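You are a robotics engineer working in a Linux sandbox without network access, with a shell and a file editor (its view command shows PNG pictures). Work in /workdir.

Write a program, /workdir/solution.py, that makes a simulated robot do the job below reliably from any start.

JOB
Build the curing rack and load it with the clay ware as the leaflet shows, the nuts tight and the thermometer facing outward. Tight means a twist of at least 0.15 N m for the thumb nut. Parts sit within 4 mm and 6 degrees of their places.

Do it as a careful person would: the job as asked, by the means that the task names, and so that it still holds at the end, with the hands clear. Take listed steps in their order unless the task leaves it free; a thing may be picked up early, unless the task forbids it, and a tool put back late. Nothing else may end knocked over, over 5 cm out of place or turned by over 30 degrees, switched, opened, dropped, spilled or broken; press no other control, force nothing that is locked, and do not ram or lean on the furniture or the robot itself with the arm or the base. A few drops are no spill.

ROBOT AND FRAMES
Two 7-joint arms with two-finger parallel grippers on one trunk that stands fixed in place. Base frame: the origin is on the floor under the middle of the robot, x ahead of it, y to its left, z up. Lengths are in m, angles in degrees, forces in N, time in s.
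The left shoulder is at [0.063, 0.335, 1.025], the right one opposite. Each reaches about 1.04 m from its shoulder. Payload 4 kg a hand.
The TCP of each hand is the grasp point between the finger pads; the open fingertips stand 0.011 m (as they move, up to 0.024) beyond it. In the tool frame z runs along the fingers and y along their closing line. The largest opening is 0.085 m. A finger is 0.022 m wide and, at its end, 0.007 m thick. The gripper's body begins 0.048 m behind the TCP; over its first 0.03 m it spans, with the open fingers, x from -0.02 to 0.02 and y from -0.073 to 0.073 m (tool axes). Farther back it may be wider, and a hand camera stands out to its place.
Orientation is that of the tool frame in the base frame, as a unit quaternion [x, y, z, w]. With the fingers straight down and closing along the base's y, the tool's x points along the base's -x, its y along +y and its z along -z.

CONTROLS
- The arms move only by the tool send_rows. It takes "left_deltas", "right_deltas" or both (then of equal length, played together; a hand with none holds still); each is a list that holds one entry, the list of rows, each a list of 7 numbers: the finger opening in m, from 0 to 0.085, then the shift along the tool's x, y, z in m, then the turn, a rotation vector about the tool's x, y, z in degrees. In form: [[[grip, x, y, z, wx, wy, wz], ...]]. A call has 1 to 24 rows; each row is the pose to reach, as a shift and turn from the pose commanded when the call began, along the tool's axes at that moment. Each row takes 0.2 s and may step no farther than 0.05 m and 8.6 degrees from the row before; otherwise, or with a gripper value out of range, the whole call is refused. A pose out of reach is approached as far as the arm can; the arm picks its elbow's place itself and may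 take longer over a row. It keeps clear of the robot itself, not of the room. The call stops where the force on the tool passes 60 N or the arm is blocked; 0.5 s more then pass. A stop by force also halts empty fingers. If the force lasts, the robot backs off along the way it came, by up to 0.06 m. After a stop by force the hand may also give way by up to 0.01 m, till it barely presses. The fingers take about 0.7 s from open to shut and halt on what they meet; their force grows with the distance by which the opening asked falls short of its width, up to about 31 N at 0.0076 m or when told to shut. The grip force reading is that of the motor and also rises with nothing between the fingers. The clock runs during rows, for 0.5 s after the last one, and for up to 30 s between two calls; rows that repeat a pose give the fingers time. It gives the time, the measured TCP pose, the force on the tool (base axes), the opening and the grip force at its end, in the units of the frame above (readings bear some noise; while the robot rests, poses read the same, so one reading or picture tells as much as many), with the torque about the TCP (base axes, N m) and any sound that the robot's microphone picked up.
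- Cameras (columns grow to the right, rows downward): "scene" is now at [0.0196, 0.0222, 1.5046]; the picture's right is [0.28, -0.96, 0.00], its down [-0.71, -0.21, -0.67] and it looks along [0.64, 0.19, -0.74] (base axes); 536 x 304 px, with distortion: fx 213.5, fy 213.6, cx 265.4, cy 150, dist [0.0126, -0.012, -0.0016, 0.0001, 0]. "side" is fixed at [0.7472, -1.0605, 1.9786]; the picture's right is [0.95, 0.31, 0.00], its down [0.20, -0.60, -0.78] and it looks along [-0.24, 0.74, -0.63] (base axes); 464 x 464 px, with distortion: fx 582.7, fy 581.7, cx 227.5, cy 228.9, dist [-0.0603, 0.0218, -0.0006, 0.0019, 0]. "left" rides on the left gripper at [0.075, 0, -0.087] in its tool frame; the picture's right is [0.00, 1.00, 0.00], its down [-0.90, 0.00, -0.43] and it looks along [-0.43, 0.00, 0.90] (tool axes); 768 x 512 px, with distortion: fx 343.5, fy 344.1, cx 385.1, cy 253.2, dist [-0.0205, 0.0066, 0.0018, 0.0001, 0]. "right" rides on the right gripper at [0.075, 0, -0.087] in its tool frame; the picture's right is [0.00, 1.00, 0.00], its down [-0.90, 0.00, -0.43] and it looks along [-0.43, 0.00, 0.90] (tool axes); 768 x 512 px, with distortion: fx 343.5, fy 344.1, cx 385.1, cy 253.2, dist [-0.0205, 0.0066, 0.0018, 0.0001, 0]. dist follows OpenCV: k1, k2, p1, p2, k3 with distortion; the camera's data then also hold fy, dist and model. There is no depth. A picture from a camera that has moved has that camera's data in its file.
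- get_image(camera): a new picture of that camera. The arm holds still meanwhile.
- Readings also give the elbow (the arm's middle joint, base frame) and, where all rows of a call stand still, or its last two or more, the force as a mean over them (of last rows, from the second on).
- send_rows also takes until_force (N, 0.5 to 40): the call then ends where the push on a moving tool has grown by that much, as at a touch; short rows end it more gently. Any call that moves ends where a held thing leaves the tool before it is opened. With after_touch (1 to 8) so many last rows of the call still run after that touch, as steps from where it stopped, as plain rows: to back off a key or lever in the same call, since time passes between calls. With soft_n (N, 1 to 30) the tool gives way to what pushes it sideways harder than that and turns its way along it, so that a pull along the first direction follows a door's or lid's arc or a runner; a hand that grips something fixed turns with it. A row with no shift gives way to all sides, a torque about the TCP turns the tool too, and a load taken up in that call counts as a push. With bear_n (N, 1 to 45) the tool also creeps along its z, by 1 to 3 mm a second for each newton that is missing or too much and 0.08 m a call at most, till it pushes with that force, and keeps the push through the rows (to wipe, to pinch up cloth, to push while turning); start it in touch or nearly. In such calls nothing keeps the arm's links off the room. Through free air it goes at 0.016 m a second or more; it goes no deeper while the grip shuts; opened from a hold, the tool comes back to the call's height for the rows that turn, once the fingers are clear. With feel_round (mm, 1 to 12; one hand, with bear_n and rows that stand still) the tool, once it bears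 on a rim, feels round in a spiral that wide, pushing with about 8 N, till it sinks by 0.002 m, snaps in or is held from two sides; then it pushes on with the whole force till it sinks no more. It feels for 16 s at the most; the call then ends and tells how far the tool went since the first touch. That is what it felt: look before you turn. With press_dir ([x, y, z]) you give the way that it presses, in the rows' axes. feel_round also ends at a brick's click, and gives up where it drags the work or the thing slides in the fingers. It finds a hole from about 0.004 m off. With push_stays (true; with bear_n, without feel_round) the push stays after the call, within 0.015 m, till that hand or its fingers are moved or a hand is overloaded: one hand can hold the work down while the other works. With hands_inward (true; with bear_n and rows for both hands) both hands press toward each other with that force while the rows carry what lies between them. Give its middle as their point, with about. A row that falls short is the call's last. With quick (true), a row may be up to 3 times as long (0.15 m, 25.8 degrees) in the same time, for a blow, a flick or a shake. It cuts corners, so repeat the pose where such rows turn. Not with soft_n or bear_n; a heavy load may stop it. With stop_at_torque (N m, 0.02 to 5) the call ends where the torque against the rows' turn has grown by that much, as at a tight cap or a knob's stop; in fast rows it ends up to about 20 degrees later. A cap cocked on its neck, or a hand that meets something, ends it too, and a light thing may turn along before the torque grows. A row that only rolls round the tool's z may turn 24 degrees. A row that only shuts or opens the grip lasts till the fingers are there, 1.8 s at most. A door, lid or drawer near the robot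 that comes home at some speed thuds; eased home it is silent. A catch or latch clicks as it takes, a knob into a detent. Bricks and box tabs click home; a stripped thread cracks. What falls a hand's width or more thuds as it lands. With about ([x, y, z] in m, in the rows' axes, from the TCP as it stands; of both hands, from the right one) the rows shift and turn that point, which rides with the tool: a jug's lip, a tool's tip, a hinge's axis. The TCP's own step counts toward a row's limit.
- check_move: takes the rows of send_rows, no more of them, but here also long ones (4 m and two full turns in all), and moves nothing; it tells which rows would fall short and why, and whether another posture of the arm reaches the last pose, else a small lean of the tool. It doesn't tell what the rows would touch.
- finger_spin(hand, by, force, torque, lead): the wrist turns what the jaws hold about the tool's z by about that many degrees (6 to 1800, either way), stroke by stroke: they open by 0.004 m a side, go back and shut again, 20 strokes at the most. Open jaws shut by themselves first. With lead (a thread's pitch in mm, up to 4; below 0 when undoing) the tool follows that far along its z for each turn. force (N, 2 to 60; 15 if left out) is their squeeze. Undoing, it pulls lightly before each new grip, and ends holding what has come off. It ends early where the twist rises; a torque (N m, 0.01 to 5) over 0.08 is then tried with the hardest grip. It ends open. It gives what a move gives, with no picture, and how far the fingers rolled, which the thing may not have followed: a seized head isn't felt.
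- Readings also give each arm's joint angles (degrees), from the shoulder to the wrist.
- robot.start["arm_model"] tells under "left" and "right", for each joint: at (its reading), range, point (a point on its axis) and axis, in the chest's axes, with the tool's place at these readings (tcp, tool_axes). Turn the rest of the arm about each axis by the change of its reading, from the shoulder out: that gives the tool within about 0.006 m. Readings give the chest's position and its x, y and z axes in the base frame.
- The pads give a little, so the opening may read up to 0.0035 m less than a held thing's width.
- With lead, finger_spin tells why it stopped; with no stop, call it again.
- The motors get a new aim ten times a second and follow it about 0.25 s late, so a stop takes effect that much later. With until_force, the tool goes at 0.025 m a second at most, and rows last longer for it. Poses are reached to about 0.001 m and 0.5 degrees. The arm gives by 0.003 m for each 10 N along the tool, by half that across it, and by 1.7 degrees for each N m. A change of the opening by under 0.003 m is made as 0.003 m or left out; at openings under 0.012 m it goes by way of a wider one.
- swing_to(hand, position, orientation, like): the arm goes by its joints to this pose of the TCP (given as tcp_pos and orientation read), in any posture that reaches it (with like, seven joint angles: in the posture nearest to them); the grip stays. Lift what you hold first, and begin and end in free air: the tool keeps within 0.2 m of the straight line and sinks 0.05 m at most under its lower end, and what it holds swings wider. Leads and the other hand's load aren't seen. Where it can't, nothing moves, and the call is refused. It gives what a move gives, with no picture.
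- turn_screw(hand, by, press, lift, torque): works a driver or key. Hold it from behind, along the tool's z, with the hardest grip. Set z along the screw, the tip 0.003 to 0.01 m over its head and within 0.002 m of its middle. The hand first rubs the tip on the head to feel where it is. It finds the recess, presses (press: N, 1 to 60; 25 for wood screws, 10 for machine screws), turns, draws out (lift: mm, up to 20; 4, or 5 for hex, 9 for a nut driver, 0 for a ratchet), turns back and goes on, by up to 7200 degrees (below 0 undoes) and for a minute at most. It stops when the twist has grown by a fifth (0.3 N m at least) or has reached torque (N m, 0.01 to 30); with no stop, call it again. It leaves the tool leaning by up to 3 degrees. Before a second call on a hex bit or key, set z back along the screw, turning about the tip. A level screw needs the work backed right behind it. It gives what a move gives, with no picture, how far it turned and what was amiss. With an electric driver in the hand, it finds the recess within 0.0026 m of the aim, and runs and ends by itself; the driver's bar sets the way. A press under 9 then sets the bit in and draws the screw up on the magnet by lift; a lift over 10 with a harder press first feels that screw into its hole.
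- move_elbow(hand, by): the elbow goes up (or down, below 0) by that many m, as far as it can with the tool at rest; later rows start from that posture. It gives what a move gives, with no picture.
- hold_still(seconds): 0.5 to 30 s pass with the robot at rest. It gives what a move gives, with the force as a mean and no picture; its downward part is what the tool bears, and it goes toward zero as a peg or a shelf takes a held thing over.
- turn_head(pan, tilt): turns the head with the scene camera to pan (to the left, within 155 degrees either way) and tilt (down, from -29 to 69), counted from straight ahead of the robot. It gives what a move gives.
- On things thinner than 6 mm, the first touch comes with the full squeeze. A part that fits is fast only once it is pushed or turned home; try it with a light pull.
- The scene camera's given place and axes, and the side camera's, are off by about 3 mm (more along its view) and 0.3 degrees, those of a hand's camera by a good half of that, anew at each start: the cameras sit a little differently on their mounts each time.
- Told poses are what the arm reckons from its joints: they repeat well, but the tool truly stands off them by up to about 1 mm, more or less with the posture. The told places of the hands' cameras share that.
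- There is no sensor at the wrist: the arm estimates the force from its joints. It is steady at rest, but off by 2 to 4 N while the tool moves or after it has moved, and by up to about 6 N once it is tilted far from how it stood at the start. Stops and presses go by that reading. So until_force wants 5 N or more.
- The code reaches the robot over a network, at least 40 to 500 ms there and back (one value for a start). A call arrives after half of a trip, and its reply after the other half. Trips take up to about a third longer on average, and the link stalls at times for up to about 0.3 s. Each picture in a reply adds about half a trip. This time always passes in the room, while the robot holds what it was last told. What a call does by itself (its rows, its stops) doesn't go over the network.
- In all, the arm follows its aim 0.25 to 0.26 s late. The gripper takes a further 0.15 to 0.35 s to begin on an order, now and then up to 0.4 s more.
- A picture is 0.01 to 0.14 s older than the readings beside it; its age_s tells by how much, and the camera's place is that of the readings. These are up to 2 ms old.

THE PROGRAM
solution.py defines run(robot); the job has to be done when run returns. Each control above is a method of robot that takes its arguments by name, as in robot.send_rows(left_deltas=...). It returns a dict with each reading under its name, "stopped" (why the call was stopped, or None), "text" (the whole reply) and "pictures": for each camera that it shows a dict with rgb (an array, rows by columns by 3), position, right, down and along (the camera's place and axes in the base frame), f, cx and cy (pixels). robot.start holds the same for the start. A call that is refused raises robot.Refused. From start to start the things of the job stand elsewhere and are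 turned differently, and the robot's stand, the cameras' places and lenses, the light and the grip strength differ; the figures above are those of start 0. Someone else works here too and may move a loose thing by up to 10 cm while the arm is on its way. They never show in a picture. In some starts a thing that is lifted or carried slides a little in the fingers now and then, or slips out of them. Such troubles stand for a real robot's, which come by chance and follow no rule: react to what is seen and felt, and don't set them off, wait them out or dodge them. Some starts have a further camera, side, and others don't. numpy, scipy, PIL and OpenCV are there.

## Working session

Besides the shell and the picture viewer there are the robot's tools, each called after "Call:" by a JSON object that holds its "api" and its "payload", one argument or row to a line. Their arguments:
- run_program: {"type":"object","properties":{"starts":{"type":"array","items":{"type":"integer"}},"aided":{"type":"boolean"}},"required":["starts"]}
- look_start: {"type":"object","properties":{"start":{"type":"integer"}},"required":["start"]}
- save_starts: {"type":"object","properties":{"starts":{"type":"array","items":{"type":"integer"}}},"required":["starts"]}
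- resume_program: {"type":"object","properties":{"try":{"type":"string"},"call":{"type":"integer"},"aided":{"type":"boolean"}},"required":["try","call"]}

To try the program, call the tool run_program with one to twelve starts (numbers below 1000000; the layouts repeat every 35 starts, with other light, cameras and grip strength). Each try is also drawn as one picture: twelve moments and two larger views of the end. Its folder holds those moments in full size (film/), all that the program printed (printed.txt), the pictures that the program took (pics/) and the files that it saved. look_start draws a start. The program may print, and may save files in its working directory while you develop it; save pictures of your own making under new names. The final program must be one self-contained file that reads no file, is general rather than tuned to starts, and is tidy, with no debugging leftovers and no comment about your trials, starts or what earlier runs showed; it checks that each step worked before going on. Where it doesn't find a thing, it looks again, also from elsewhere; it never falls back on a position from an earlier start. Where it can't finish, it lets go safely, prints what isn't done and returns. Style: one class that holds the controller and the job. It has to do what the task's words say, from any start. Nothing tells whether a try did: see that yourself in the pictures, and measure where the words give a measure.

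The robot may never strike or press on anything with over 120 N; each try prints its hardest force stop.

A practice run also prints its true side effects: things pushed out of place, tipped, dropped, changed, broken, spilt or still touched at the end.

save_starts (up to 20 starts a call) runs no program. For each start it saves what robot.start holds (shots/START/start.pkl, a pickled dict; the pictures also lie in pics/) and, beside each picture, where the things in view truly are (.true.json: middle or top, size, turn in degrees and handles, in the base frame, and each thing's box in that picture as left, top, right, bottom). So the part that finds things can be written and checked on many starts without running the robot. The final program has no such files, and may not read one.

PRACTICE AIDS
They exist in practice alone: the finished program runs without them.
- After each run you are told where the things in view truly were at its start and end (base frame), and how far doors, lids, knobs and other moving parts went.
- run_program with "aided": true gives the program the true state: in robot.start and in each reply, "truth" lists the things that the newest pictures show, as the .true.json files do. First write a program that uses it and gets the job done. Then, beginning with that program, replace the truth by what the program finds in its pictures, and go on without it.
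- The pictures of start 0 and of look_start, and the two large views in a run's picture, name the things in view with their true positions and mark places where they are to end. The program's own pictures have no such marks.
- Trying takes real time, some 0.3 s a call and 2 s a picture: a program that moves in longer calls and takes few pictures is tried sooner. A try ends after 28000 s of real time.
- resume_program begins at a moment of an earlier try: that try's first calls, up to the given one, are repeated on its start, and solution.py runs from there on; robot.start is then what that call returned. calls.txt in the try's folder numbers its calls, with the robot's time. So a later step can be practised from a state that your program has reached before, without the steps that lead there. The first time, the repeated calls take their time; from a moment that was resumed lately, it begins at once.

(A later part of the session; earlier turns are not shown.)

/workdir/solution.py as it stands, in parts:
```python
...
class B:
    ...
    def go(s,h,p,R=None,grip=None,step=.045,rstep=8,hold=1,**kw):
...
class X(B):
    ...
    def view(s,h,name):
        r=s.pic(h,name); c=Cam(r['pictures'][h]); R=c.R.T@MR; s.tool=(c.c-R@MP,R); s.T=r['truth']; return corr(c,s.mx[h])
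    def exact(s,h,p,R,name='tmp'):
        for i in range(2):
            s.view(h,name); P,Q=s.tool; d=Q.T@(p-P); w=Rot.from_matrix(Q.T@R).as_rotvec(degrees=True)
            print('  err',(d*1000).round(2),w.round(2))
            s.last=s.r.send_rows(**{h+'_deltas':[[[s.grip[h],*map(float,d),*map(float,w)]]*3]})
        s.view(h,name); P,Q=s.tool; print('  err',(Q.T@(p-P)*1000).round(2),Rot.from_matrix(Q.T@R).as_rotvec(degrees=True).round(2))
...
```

```bash
cd /workdir; ls; ls dev runs; cat solution.py
```

```text
dev
pics
runs
shots
solution.py
start0
dev:
E.npy
a.png
all.txt
b.png
ba.py
base.py
c.png
c1.py
c2.py
c3.py
cam.py
d.png
ef.py
fcal.py
lib.py
m1.py
m2.py
m3.py
m4.py
scenes0.png
scenes1.png
scenes2.png
show.py
truth.py
x_007_start14_left.npy
x_007_start14_right.npy
x_007_start2_left.npy
x_007_start2_right.npy
xl0.npy

runs:
002_start1
005_start0
006_start0
007_start14
007_start2
008_start3
009_start3
010_start3
import numpy as np, cv2, json, pickle
from scipy.spatial.transform import Rotation as Rot
np.set_printoptions(precision=4,suppress=True,linewidth=170)
def Rz(a): return Rot.from_euler('z',a,degrees=True).as_matrix()
def down(yaw=0., pitch=0., roll=0.):
    R0=np.diag([-1.,1.,-1.])
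    return Rz(yaw)@Rot.from_euler('y',-pitch,degrees=True).as_matrix()@Rot.from_euler('x',roll,degrees=True).as_matrix()@R0
SIDE={'left':1,'right':-1}
def ik(h,p,R):
    s=SIDE[h]; S=np.array([.06,.33*s,1.025]); W=np.array(p)-.3095*R[:,2]-S
    d=np.linalg.norm(W); b=np.arctan2(W[1],W[0]); A,Bb=.4208,.3143
    c=(d*d-A*A-Bb*Bb)/(2*A*Bb); j4=np.arccos(np.clip(c,-1,1))
    j2=np.arccos(W[2]/d)-np.arctan2(Bb*np.sin(j4),A+Bb*np.cos(j4))
    F=Rot.from_euler('ZY',[b,j2+j4]).as_matrix()
    e=Rot.from_matrix(F.T@R).as_euler('ZYZ',degrees=True)
    w=lambda a:(a+180)%360-180
    return np.array([-s*np.degrees(b),np.degrees(j2),0,np.degrees(j4),s*e[0],e[1],w(s*(e[2]+180))]),d
class B:
    def __init__(s,robot):
        s.r=robot; s.last=robot.start; s.grip={'left':.085,'right':.085}; s.n=0
    def pose(s,h): return np.array(s.last[h+'_tcp_pos']),Rot.from_quat(s.last[h+'_orientation']).as_matrix()
    def show(s,h,tag=''):
        l=s.last; print(tag,'t',l['clock'],l[h+'_tcp_pos'],'F',l[h+'_ft_force'],'T',l[h+'_ft_torque'],'w',l[h+'_width'],l[h+'_gripper_force'],l['stopped'] or '',{k:v for k,v in l.items() if not k.startswith(('left','right','chest','head','text','truth','pictures','clock','stopped'))} or '')
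    def go(s,h,p,R=None,grip=None,step=.045,rstep=8,hold=1,**kw):
        if grip is not None: s.grip[h]=grip
        while True:
            p0,R0=s.pose(h)
            if R is None: R=R0
            d=R0.T@(np.array(p)-p0); w=Rot.from_matrix(R0.T@R).as_rotvec(degrees=True)
            n=int(max(1,np.ceil(np.linalg.norm(d)/step),np.ceil(np.linalg.norm(w)/rstep)))
            m=min(n,24-hold)
            rows=[[s.grip[h],*(d*k/n),*(w*k/n)] for k in range(1,m+1)]
            if m==n: rows+= [rows[-1]]*hold
            s.last=s.r.send_rows(**{h+'_deltas':[[list(map(float,r)) for r in rows]]},**kw)
            if m==n or s.last['stopped']: return s.last
    def jaw(s,h,w,n=3):
        s.grip[h]=w; s.last=s.r.send_rows(**{h+'_deltas':[[[w,0,0,0,0,0,0]]*n]}); return s.last
    def swing(s,h,p,R):
        q,_=ik(h,p,R)
        s.last=s.r.swing_to(hand=h,position=list(map(float,p)),orientation=list(map(float,Rot.from_matrix(R).as_quat())),like=list(map(float,q)))
    def pic(s,c,name):
        r=s.r.get_image(camera=c); p=r['pictures'][c]
        pickle.dump({'pic':p,'r':{k:v for k,v in r.items() if k!='pictures'},'last':{k:v for k,v in s.last.items() if k!='pictures'}},open(name+'.pkl','wb'))
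        return r
    def truth(s,name,c='scene'):
        return [t for t in s.r.get_image(camera=c)['truth'] if name in t['name']]
import numpy as np, cv2, pickle, json
from scipy.optimize import least_squares
class Cam:
    def __init__(s,p):
        s.rgb=p.get('rgb'); s.c=np.array(p['position'],float)
        R=np.array([p['right'],p['down'],p['along']],float); u,_,v=np.linalg.svd(R); s.R=u@v
        s.K=np.array([[p['f'],0,p['cx']],[0,p.get('fy',p['f']),p['cy']],[0,0,1.]]); s.d=np.array(p.get('dist',[0]*5),float)
    def proj(s,P):
        P=np.asarray(P,float); q=(P-s.c)@s.R.T; x=q[...,0]/q[...,2]; y=q[...,1]/q[...,2]; r=x*x+y*y
        k1,k2,p1,p2,k3=s.d; g=1+r*(k1+r*(k2+r*k3))
        return np.stack([s.K[0,0]*(x*g+2*p1*x*y+p2*(r+2*x*x))+s.K[0,2], s.K[1,1]*(y*g+p1*(r+2*y*y)+2*p2*x*y)+s.K[1,2]],-1)
    def ray(s,uv):
        uv=np.asarray(uv,float); n=cv2.undistortPoints(uv.reshape(-1,1,2),s.K,s.d).reshape(-1,2)
        return (np.c_[n,np.ones(len(n))]@s.R).reshape(uv.shape[:-1]+(3,))
    def onz(s,uv,z):
        d=s.ray(uv); return s.c+d*((z-s.c[2])/d[...,2])[...,None]
    def plane(s,o,ex,ey,w,h,res):
        a=(np.arange(int(w/res))+.5)*res-w/2; b=(np.arange(int(h/res))+.5)*res-h/2
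        P=np.asarray(o)+a[None,:,None]*np.asarray(ex)+b[:,None,None]*np.asarray(ey)
        uv=s.proj(P).astype(np.float32); return cv2.remap(s.rgb,uv[...,0],uv[...,1],cv2.INTER_CUBIC)

def circ(c,r,n=32,a0=0,a1=2*np.pi):
    a=a0+(np.arange(n)+.5)*(a1-a0)/n
    return np.asarray(c)+r*np.c_[np.cos(a),np.sin(a),0*a], np.c_[-np.sin(a),np.cos(a),0*a]
def seg(a,b,n,m=.12):
    a=np.asarray(a,float);b=np.asarray(b,float); t=np.linspace(m,1-m,n)[:,None]
    return a+t*(b-a), np.tile((b-a)/np.linalg.norm(b-a),(n,1))
def rect(c,w,h,n=5,m=.18):
    c=np.asarray(c,float); K=[c+[sx*w/2,sy*h/2,0] for sx,sy in((1,-1),(1,1),(-1,1),(-1,-1))]
    return cat([seg(K[i],K[(i+1)%4],n,m) for i in range(4)])
def cat(L): return np.vstack([l[0] for l in L]),np.vstack([l[1] for l in L])
def place(PT,x,y,yaw,z=0):
    c,s=np.cos(yaw),np.sin(yaw); R=np.array([[c,-s,0],[s,c,0],[0,0,1]])
    return PT[0]@R.T+[x,y,z],PT[1]@R.T
def fmask(c):
    m=np.ones((512,768),bool); m[290:,:290]=0; m[290:,480:]=0; m[460:]=0; return m
def search(c,P,T,rng):
    uv=c.proj(P); t=c.proj(P+T*1e-4)-uv; t/=np.linalg.norm(t,axis=1)[:,None]+1e-12; n=np.c_[t[:,1],-t[:,0]]
    s=np.arange(-rng-1,rng+1.01,.5)
    if not hasattr(c,'f'): c.f=cv2.GaussianBlur(c.rgb.astype(np.float32),(0,0),.6); c.m=fmask(c)
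    pr=0
    for k in (-1,0,1):
        q=(uv[:,None]+s[None,:,None]*n[:,None]+k*t[:,None]).astype(np.float32)
        pr=pr+cv2.remap(c.f,q[...,0],q[...,1],cv2.INTER_LINEAR)/3
    g=np.linalg.norm(pr[:,2:]-pr[:,:-2],axis=2); s=s[1:-1]
    pk=(g[:,1:-1]>=g[:,2:])&(g[:,1:-1]>g[:,:-2])
    k=np.argmax(pk*np.sqrt(g[:,1:-1])*np.exp(-.5*(s[1:-1]/rng)**2*2),1)+1; i=np.arange(len(P))
    a,b,d=g[i,k-1],g[i,k],g[i,k+1]; off=s[k]+.25*(a-d)/np.minimum(a-2*b+d,-1e-6)
    u=np.clip(uv.round().astype(int),0,[767,511])
    ok=(b>3)&pk.any(1)&(uv[:,0]>5)&(uv[:,0]<762)&(uv[:,1]>5)&c.m[u[:,1],u[:,0]]
    return uv+off[:,None]*n,n,ok
def fit(cams,model,x0,rngs=(5,3,2,2),sc=.001):
    x=np.array(x0,float)
    for rng in rngs:
        O=[search(c,*model(x,c),rng) for c in cams]
        def res(x): return np.concatenate([((c.proj(model(x,c)[0])-q)*n).sum(1)[ok] for c,(q,n,ok) in zip(cams,O)])
        r=least_squares(res,x,loss='cauchy',f_scale=rng/5,x_scale=sc,diff_step=None); x=r.x
    return x
def draw(c,P,z=3,box=None):
    uv=c.proj(P)
    if box is None: box=np.clip([uv[:,0].min()-15,uv[:,1].min()-15,uv[:,0].max()+15,uv[:,1].max()+15],0,[767,511,767,511]).astype(int)
    im=cv2.resize(c.rgb[box[1]:box[3],box[0]:box[2]],None,fx=z,fy=z,interpolation=cv2.INTER_CUBIC)
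    for p in (uv-box[:2]+.5)*z-.5: cv2.circle(im,tuple(np.round(p).astype(int)),1,(0,255,0),-1)
    return im
def tile(ims,n,rot=True):
    h=max(i.shape[0] for i in ims); w=max(i.shape[1] for i in ims)
    ims=[np.pad(i[::-1,::-1] if rot else i,((0,h-i.shape[0]),(0,w-i.shape[1]),(0,0))) for i in ims]
    while len(ims)%n: ims.append(ims[0]*0)
    return np.vstack([np.hstack(ims[i:i+n]) for i in range(0,len(ims),n)])

import copy
def corr(c,x):
    d=copy.copy(c); d.c=c.c+x[:3]@c.R; d.R=Rot.from_rotvec(x[3:6]).as_matrix()@c.R; return d
_a=np.arctan2(.4307,.9025); MR=np.array([[0,1,0],[-np.cos(_a),0,-np.sin(_a)],[-np.sin(_a),0,np.cos(_a)]]); MP=np.array([.075,0,-.0872])
def intool(c):
    e=copy.copy(c); e.R=MR.copy(); e.c=MP.copy(); return e
N=[3,4,8,8,3,3,8,5,4]
def model(E):
    P,T=cat([seg(a,b,n,.02) for (a,b),n in zip(E,N)]); m=np.array([1,-1,1]); return np.vstack([P,P*m]),np.vstack([T,-T*m])
SIG=np.array([.001,.001,.002,.0016,.0016,.0016]); GAM=1.
def prep(k):
    if not hasattr(k,'g'):
        g=cv2.GaussianBlur(((k.rgb.astype(np.float32)/255)**GAM).mean(2)*2,(0,0),.7); k.g=np.dstack(np.gradient(g)[::-1])
def prof(k,P,T,s):
    uv=k.proj(P); t=k.proj(P+T*1e-4)-uv; t/=np.linalg.norm(t,axis=1)[:,None]; n=np.c_[t[:,1],-t[:,0]]
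    q=(uv[:,None]+s[None,:,None]*n[:,None]).astype(np.float32)
    return uv,n,(cv2.remap(k.g,q[...,0],q[...,1],cv2.INTER_LINEAR)*n[:,None]).sum(2)
def calib(cs,E):
    P,T=model(E); [prep(k) for k in cs]; k=cs[0]
    uv,n,_=prof(k,P,T,np.zeros(1)); J=np.stack([((corr(k,np.eye(6)[i]*1e-4).proj(P)-uv)*n).sum(1)/1e-4 for i in range(3)],1)
    s=np.arange(-40,40.1,.5); g=np.mean([np.clip(prof(k,P,T,s)[2],0,.08) for k in cs],0)
    gr=np.stack(np.meshgrid(*[np.arange(-r,r+.1,.4)*.001 for r in (5,5,8)],indexing='ij'),-1).reshape(-1,3)
    sc=g[np.arange(len(P)),np.clip(((gr@J.T+40)*2).round().astype(int),0,160)].sum(1)
    x=np.r_[gr[sc.argmax()],0,0,0]
    for rng in (2.5,1.5):
        O=[]; s=np.arange(-rng-.5,rng+.6,.5)
        for k in cs:
            uv,n,g=prof(corr(k,x),P,T,s); j=g[:,1:-1].argmax(1)+1; i=np.arange(len(P)); a,b,d=g[i,j-1],g[i,j],g[i,j+1]
            O.append((uv+(s[j]+.25*(a-d)/np.minimum(a-2*b+d,-1e-6))[:,None]*n,n,(b>.02/GAM**2)&(b>=a)&(b>=d)))
        def res(x):
            uv=corr(cs[0],x).proj(P); w=len(cs)**.5; return np.concatenate([(((uv-q)*n).sum(1)+x[6])[ok] for q,n,ok in O]+[np.tile(x/np.r_[SIG,.3]*.1,40*len(cs))])
        r=least_squares(res,np.r_[x[:6],0],loss='cauchy',f_scale=.4,x_scale=np.r_[SIG,.3]); x=r.x
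    return x[:6],[(q-x[6]*n,n,ok) for q,n,ok in O],np.median(abs(r.fun[:-280*len(cs)]))
EE=np.array([[[0.0105, -0.04842, 0.00862], [0.01049, -0.04186, 0.00852]], [[0.00685, -0.04248, 0.01141], [-0.00552, -0.04243, 0.01134]], [[-0.01122, -0.04265, 0.00684], [-0.01143, -0.04275, -0.02449]], [[0.01065, -0.0442, -0.0246], [0.01045, -0.04433, 0.00698]], [[0.01064, -0.04929, 0.00062], [0.01066, -0.04916, 0.00767]], [[0.01038, -0.0487, -0.02536], [0.01045, -0.04431, -0.02525]], [[0.01179, -0.03341, -0.0431], [0.0118, -0.0242, -0.05385]], [[0.01706, -0.01319, -0.05199], [0.01709, -0.00706, -0.05201]], [[0.0183, -0.00622, -0.05291], [0.01572, -0.0006, -0.05294]]])

S4=[(1,1),(1,-1),(-1,1),(-1,-1)]
def tip(w): return np.sqrt(.0575**2-(w/2-.0055)**2)-.033
class X(B):
    def cal(s,h,x=None):
        if not hasattr(s,'mx'): s.mx={}
        s.mx[h]=calib([intool(Cam(s.pic(h,'cal'+h)['pictures'][h]))],EE)[0] if x is None else np.array(x); print('mount',h,s.mx[h].round(5).tolist())
    def view(s,h,name):
        r=s.pic(h,name); c=Cam(r['pictures'][h]); R=c.R.T@MR; s.tool=(c.c-R@MP,R); s.T=r['truth']; return corr(c,s.mx[h])
    def exact(s,h,p,R,name='tmp'):
        for i in range(2):
            s.view(h,name); P,Q=s.tool; d=Q.T@(p-P); w=Rot.from_matrix(Q.T@R).as_rotvec(degrees=True)
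            print('  err',(d*1000).round(2),w.round(2))
            s.last=s.r.send_rows(**{h+'_deltas':[[[s.grip[h],*map(float,d),*map(float,w)]]*3]})
        s.view(h,name); P,Q=s.tool; print('  err',(Q.T@(p-P)*1000).round(2),Rot.from_matrix(Q.T@R).as_rotvec(degrees=True).round(2))
    def rel(s,h,d,n=4,hold=1,**kw):
        d=s.pose(h)[1].T@np.array(d,float); rows=[[s.grip[h],*map(float,d*k/n),0,0,0] for k in range(1,n+1)]
        s.last=s.r.send_rows(**{h+'_deltas':[rows+[rows[-1]]*hold]},**kw); return s.last
    def tr(s,name,near=None):
        L=[t for t in s.T if name in t['name']]
        if near is not None: L=sorted(L,key=lambda t:np.linalg.norm(np.array(t['centre'][:2])-near[:2]))[:1]
        print('  truth',name,[(t['centre'],t['yaw'],t['tilt']) for t in L]); return L
def socks(x,c): return place(cat([rect([a*.132,b*.063,.943],w,w) for a,b in S4 for w in (.0146,.0208)]),*x[:3])
def at(x,a,b,z): return np.array([x[0],x[1],z])+Rz(np.degrees(x[2]))@[a,b,0]
def deckm(x,c): return place(cat([circ([a*.132,b*.063,x[3]],.0044,16) for a,b in S4]+[circ([a*.042,y,x[3]],.0036,12) for a in (-1,1) for y in (.022,.05)]+[circ([a,0,x[3]+.0052],r) for a in (-.08,0,.08) for r in (.0222,.026)]),*x[:3])
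def run(robot):
    b=X(robot); h='left'; b.grip[h]=.04
    b.cal('left',[-0.00052, 0.00061, 0.00243, -0.00075, 6e-05, -0.00229]); b.cal('right',[0.00189, 0.00046, 0.00026, 0.00061, -0.00088, -0.00024])
    x=np.array([.470,.042,np.radians(-90.6)])
    for k,(px,(sa,sb)) in enumerate(zip((.62,.69),[(1,-1),(-1,-1)])):
        R=down(-90,0); g=np.r_[px,.467,.925+.057]; off=tip(.014)-.012
        b.go(h,g-R[:,2]*off+[0,0,.07],R,grip=.04)
        b.go(h,g-R[:,2]*off,R,step=.02); b.jaw(h,0.0); b.show(h,'shut')
        b.rel(h,[0,0,.035],5,1); b.go(h,[.55,.35,1.09],R)
        R=down(np.degrees(x[2]),0); g=at(x,sa*.132,sb*.063,.919+.057)
        b.go(h,g-R[:,2]*off+[0,0,.09],R); b.go(h,g-R[:,2]*off+[.001*k,0,.027],R,hold=3); b.view(h,f'pover{k}'); b.tr('post',g); print('  want',g); b.show(h,'over')
        b.last=robot.send_rows(left_deltas=[[[0,0,0,0,0,0,0]]*3],bear_n=12,feel_round=4); b.show(h,'feel'); print(b.last['text'][:300].split('clock')[0]); b.view(h,f'pin{k}'); b.tr('post',g); b.tr('pan')
        if b.pose(h)[0][2]>g[2]+off+.015: return
        b.jaw(h,.04); b.rel(h,[0,0,.1])
    b.go(h,[.47,.042,1.12],down(-90,-10),grip=.085); b.view(h,'rack'); b.tr('post')
    R=down(-90); b.go(h,[.595,.342,1.06],R,grip=.07); c=b.view(h,'deck'); d=fit([c],lambda x,c:deckm(np.r_[x,.928],c),[.595,.342,0]); print('deck',d[:2],np.degrees(d[2]))
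    R=down(-90+np.degrees(d[2])); z=.9285+tip(.052)
    b.exact(h,np.array([d[0],d[1],z+.001]),R,'dlow'); b.jaw(h,0); b.show(h,'shut')
    b.rel(h,[0,0,.04],8,3); b.show(h,'up'); b.view(h,'dheld'); b.tr('deck')
    b.go(h,[d[0]-.05,d[1],1.075],R,step=.02)
    R=down(-90+np.degrees(x[2])); b.go(h,[x[0],x[1]+.1,1.075],R,step=.02,rstep=4); b.go(h,[x[0],x[1],1.075],R,step=.02)
    b.exact(h,np.array([x[0],x[1],1.056]),R,'dover'); b.tr('deck'); b.show(h,'over')
    b.rel(h,[0,0,-.026],16,until_force=8); b.show(h,'touch'); b.view(h,'don'); b.tr('deck'); b.tr('post')
    b.jaw(h,.07); b.rel(h,[0,0,.07]); b.view(h,'dafter'); b.tr('deck')
    b.go(h,[.35,.3,1.15],down(-90)); h='right'
    R=down(90); b.go(h,[.485,-.413,1.03],R,grip=.05); b.view(h,'npre'); z=.925+.003+tip(.026)
    b.exact(h,np.array([.485,-.413,z]),R,'nlow'); b.jaw(h,0); b.show(h,'shut'); b.go(h,[.485,-.413,1.1],R); b.view(h,'nheld'); b.tr('nut')
    g=at(x,.132,-.063,1.027); b.go(h,np.r_[g[:2],1.1],R); b.view(h,'nhigh'); b.exact(h,g+[0,0,.003+tip(.026)+.004],R,'nover'); b.tr('nut',g); b.tr('post',g); b.show(h,'over')
```

```bash
cd /workdir; python3 - <<'E'
s=open('solution.py').read()
s=s.replace("    b.exact(h,np.array([d[0],d[1],z+.001]),R,'dlow')","    b.go(h,[d[0],d[1],z+.015],R); b.exact(h,np.array([d[0],d[1],z+.001]),R,'dlow')")
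s=s.replace("    b.exact(h,np.array([.485,-.413,z]),R,'nlow')","    b.go(h,[.485,-.413,z+.015],R); b.exact(h,np.array([.485,-.413,z]),R,'nlow')")
s=s.replace("b.view(h,'nhigh'); b.exact","b.view(h,'nhigh'); b.go(h,g+[0,0,.04],R); b.exact")
open('solution.py','w').write(s)
E
tail -5 runs/010_start3/calls.txt
```

```text
113 208.9 s send_rows
114 209.1 s get_image
115 211.9 s send_rows
116 212.1 s get_image
117 212.5 s get_image
```

Call:
{"api": "resume_program", "payload": {
  "try": "008_start3",
  "call": 88,
  "aided": true
}}

```text
start 3: the program ran to its end; ended at 277 s after 70 calls; force stops 0; side effects: cure nut0 is still touched; picture: runs/011_start3/film.png
truly, at the start (base frame, m): blue oven pan middle [0.47, 0.042, 0.929], turned -91.0 degrees; upper deck middle [0.595, 0.342, 0.941], turned 0.0 degrees; square post middle [0.48, 0.467, 0.979], turned -90.0 degrees; square post middle [0.55, 0.467, 0.979], turned -90.0 degrees; square post middle [0.62, 0.467, 0.979], turned -90.0 degrees; square post middle [0.69, 0.467, 0.979], turned -90.0 degrees; little clay pot middle [0.462, -0.215, 0.955], turned -164.0 degrees; clay beaker middle [0.495, -0.342, 0.951], turned -90.0 degrees; little clay pot middle [0.599, -0.248, 0.955], turned -90.0 degrees; clay beaker middle [0.582, -0.347, 0.951], turned 9.0 degrees; little clay pot middle [0.703, -0.248, 0.955], turned -90.0 degrees; clay beaker middle [0.728, -0.336, 0.951], turned 167.0 degrees; oven thermometer middle [0.73, -0.408, 0.958], turned -90.0 degrees; thumb nut middle [0.485, -0.413, 0.932], turned -90.0 degrees; thumb nut middle [0.543, -0.413, 0.932], turned -90.0 degrees; thumb nut middle [0.601, -0.413, 0.932], turned -90.0 degrees
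truly, at the end (base frame, m): blue oven pan middle [0.468, 0.041, 0.929], turned -90.0 degrees; upper deck middle [0.469, 0.04, 1.037], turned -91.0 degrees; square post middle [0.531, -0.092, 0.973], turned -90.0 degrees; square post middle [0.53, 0.173, 0.973], turned -90.0 degrees; square post middle [0.405, -0.092, 0.973], turned -90.0 degrees; square post middle [0.404, 0.172, 0.973], turned -90.0 degrees; little clay pot middle [0.469, 0.123, 0.949], turned -163.0 degrees; clay beaker middle [0.495, -0.342, 0.951], turned -90.0 degrees; little clay pot middle [0.468, 0.04, 0.949], turned -19.0 degrees; clay beaker middle [0.582, -0.347, 0.951], turned 9.0 degrees; little clay pot middle [0.469, -0.041, 0.952], turned -18.0 degrees; clay beaker middle [0.728, -0.336, 0.951], turned 167.0 degrees; oven thermometer middle [0.73, -0.408, 0.958], turned -90.0 degrees; thumb nut middle [0.405, -0.09, 1.039], turned -89.0 degrees; thumb nut middle [0.543, -0.413, 0.932], turned -90.0 degrees; thumb nut middle [0.601, -0.413, 0.932], turned -90.0 degrees
189.0 [0.6899, 0.4669, 0.9947] F [0.2, -1.6, 0.0] T [0.18, -0.04, 0.04] w 0.0141 26.1  
  truth post [([0.409, 0.176, 1.0], -91.0, 0)]
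  want [0.4084 0.1747 0.976 ]
over t 196.6 [0.4096, 0.1751, 1.0155] F [0.0, -0.8, 0.6] T [-0.12, 0.0, 0.15] w 0.0141 24.9  
feel t 215.8 [0.4048, 0.1706, 0.9886] F [2.7, 0.3, 7.0] T [0.13, 0.32, -0.04] w 0.0141 25.2  {'the left tool went since the first touch': [-0.0051, -0.0036, -0.0003]}

  truth post [([0.404, 0.172, 0.973], -90.0, 1)]
  truth pan [([0.468, 0.041, 0.929], -90.0, 0)]
  truth post [([0.531, -0.091, 0.973], -90.0, 0), ([0.53, 0.173, 0.973], -90.0, 0), ([0.405, -0.092, 0.973], -90.0, 0), ([0.404, 0.173, 0.973], -90.0, 0)]
deck [0.595  0.3439] 0.03641335558790947
  err [-0.85  0.42 14.32] [-0.04 -0.19  0.07]
  err [-0.15 -0.01  0.77] [-0.02  0.3   0.06]
  err [-0.09  0.06 -0.46] [-0.07 -0.18  0.07]
shut t 232.2 [0.5954, 0.3431, 0.9496] F [-0.7, -0.6, 1.4] T [0.04, 0.12, 0.06] w 0.0519 25.9  
up t 235.1 [0.5956, 0.3435, 0.9896] F [1.1, -0.8, -4.3] T [0.06, 0.19, -0.12] w 0.0519 26.2  
  truth deck [([0.595, 0.343, 0.981], 0.0, 0)]
  err [ 0.51  1.23 18.77] [ 0.13  0.05 -0.37]
  err [-0.01 -0.34  0.08] [-0.26 -0.32  0.01]
  err [-0.21 -0.27 -0.04] [-0.23  0.2   0.01]
  truth deck [([0.469, 0.041, 1.047], -91.0, 0)]
over t 248.1 [0.4706, 0.0409, 1.0557] F [-0.1, -2.1, -4.7] T [0.13, -0.04, 0.03] w 0.0519 25.9  
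touch t 250.7 [0.4708, 0.0442, 1.0521] F [-0.2, 3.5, 7.3] T [0.35, 0.16, -0.17] w 0.0309 4.3 stopped in row 8 (left hand): the held thing left the tool; the commanded pose is now the measured one 
  truth deck [([0.469, 0.037, 1.037], -91.0, 3)]
  truth post [([0.531, -0.092, 0.973], -90.0, 1), ([0.53, 0.173, 0.973], -90.0, 0), ([0.405, -0.092, 0.973], -90.0, 0), ([0.404, 0.172, 0.973], -90.0, 0)]
  truth deck [([0.469, 0.04, 1.037], -91.0, 3)]
  err [ 0.91  0.64 14.45] [-0.2   0.12  0.16]
  err [ 0.08 -0.03  0.74] [-0.24  0.12  0.16]
  err [ 0.08  0.23 -0.24] [ 0.21 -0.4  -0.35]
shut t 267.2 [0.4846, -0.4133, 0.9519] F [-1.0, -1.2, 1.0] T [0.14, 0.0, 0.0] w 0.0261 25.9  
  truth nut [([0.484, -0.413, 1.081], -89.0, 1), ([0.543, -0.413, 0.932], -90.0, 0), ([0.601, -0.413, 0.932], -90.0, 0)]
  err [-0.16  1.14  8.47] [-0.41  0.06 -0.36]
  err [0.15 0.05 0.41] [0.11 0.01 0.13]
  err [0.15 0.14 0.31] [0.11 0.01 0.13]
  truth nut [([0.405, -0.09, 1.039], -89.0, 1)]
  truth post [([0.405, -0.092, 0.973], -90.0, 0)]
over t 276.4 [0.4053, -0.0897, 1.0586] F [0.3, -0.2, -0.3] T [0.07, 0.11, 0.09] w 0.0261 25.8
```

```bash
cd /workdir; cat dev/show.py; ls runs/011_start3; cd dev; python3 show.py 011_start3 2 0,0,768,512 1 dheld dover don dafter
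```

```text
import sys
from cam import *; from ef import tile
d='/workdir/runs/'+sys.argv[1]+'/'; n=int(sys.argv[2]); box=eval(sys.argv[3]); z=float(sys.argv[4])
ims=[]
for k in sys.argv[5:]:
    im=(cv2.imread(d+'pics/'+k+'.png')[...,::-1] if k[0].isdigit() else load(d+k+'.pkl').rgb)
    im=cv2.resize(im[box[1]:box[3],box[0]:box[2]],None,fx=z,fy=z,interpolation=cv2.INTER_CUBIC if z>1 else cv2.INTER_AREA)
    im=np.ascontiguousarray((255*(im/255.)**.8).astype(np.uint8)[::-1,::-1]); cv2.putText(im,k,(4,16),0,.5,(0,255,0),1); ims.append(im)
save('a.png',tile(ims,n,False))
calls.txt
dafter.pkl
deck.pkl
dheld.pkl
dlow.pkl
don.pkl
dover.pkl
film
film.png
nheld.pkl
nhigh.pkl
nlow.pkl
nover.pkl
npre.pkl
pics
pin0.pkl
pin1.pkl
pover0.pkl
pover1.pkl
printed.txt
rack.pkl
solution.py
```

View /workdir/dev/a.png

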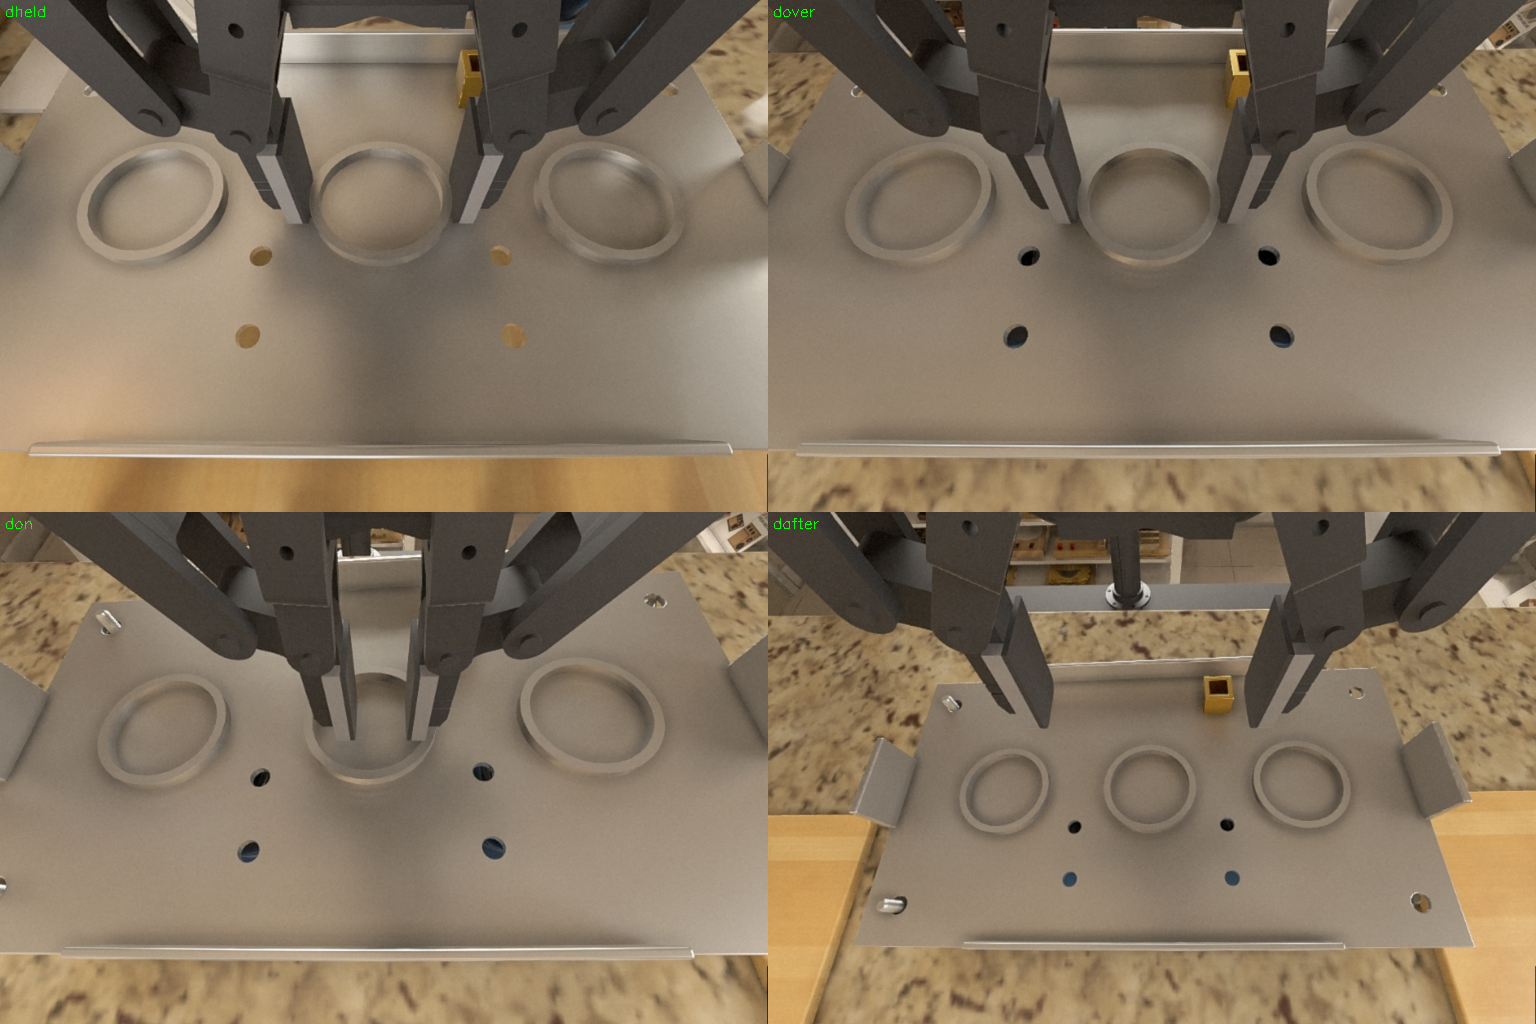

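View /workdir/runs/011_start3/film.png

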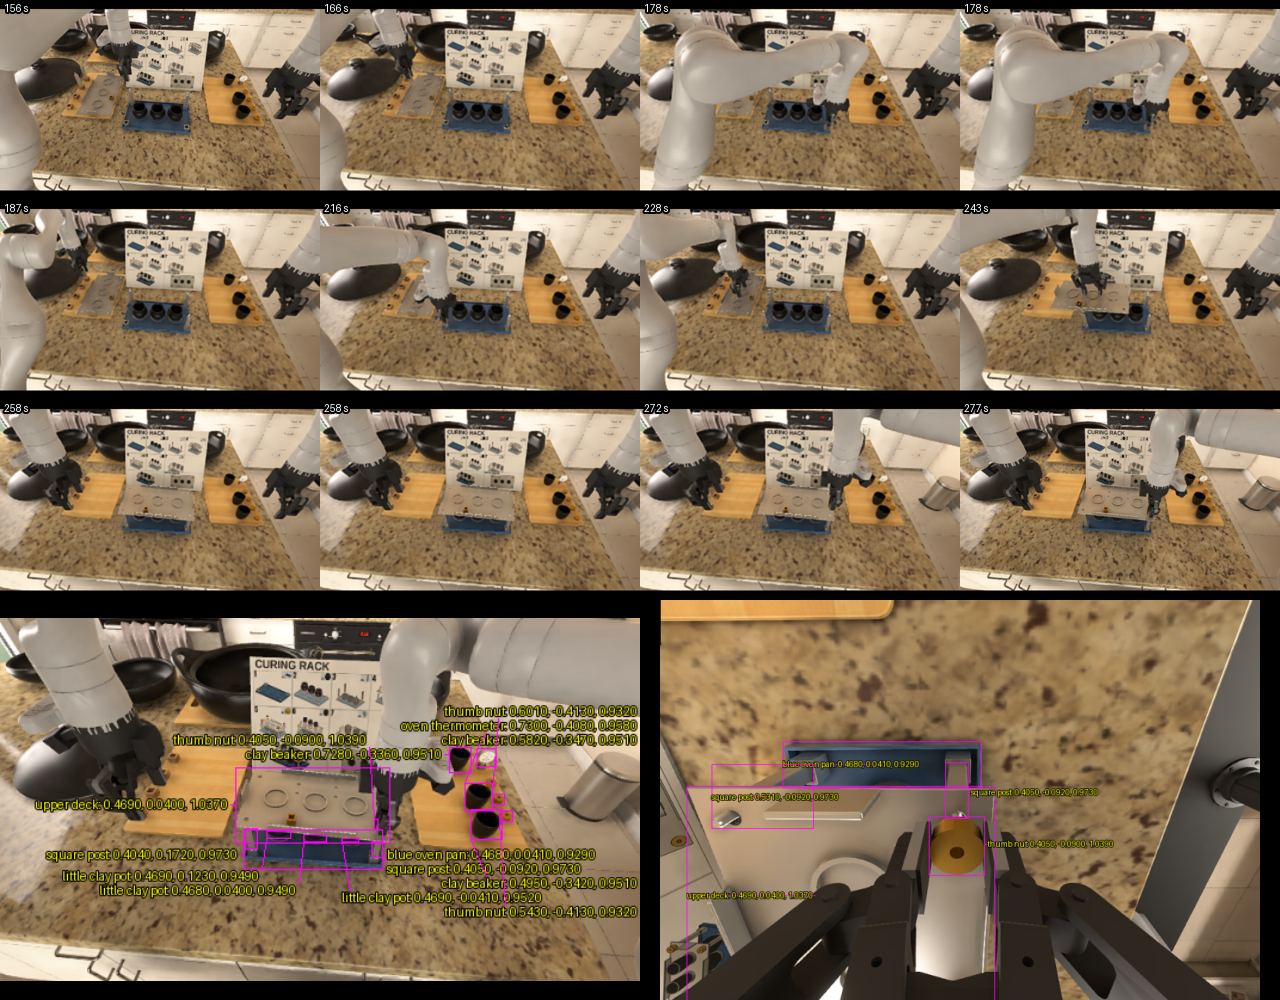

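```bash
cd /workdir; cat runs/011_start3/calls.txt | sed -n 105,160p | tr '\n' ';'; cd dev; python3 show.py 011_start3 1 0,0,768,512 2 rack
```

```text
105 192.8 s send_rows;106 194.9 s send_rows;107 196.6 s send_rows;108 196.8 s get_image;109 215.8 s send_rows;110 216.0 s get_image;111 218.6 s send_rows;112 220.3 s send_rows;113 222.0 s send_rows;114 222.2 s get_image;115 224.9 s send_rows;116 225.1 s get_image;117 226.8 s send_rows;118 227.0 s get_image;119 228.4 s send_rows;120 228.6 s get_image;121 230.0 s send_rows;122 230.2 s get_image;123 232.2 s send_rows;124 235.1 s send_rows;125 235.3 s get_image;126 237.3 s send_rows;127 242.8 s send_rows;128 244.9 s send_rows;129 245.1 s get_image;130 246.5 s send_rows;131 246.7 s get_image;132 248.1 s send_rows;133 248.3 s get_image;134 250.7 s send_rows;135 250.9 s get_image;136 253.1 s send_rows;137 254.8 s send_rows;138 255.0 s get_image;139 258.4 s send_rows;140 260.1 s send_rows;141 260.3 s get_image;142 261.7 s send_rows;143 261.9 s get_image;144 263.3 s send_rows;145 263.6 s get_image;146 265.0 s send_rows;147 265.2 s get_image;148 267.2 s send_rows;149 268.9 s send_rows;150 269.1 s get_image;151 271.8 s send_rows;152 272.1 s get_image;153 273.3 s send_rows;154 273.4 s get_image;155 274.9 s send_rows;156 275.0 s get_image;157 276.4 s send_rows;158 276.6 s get_image;
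```

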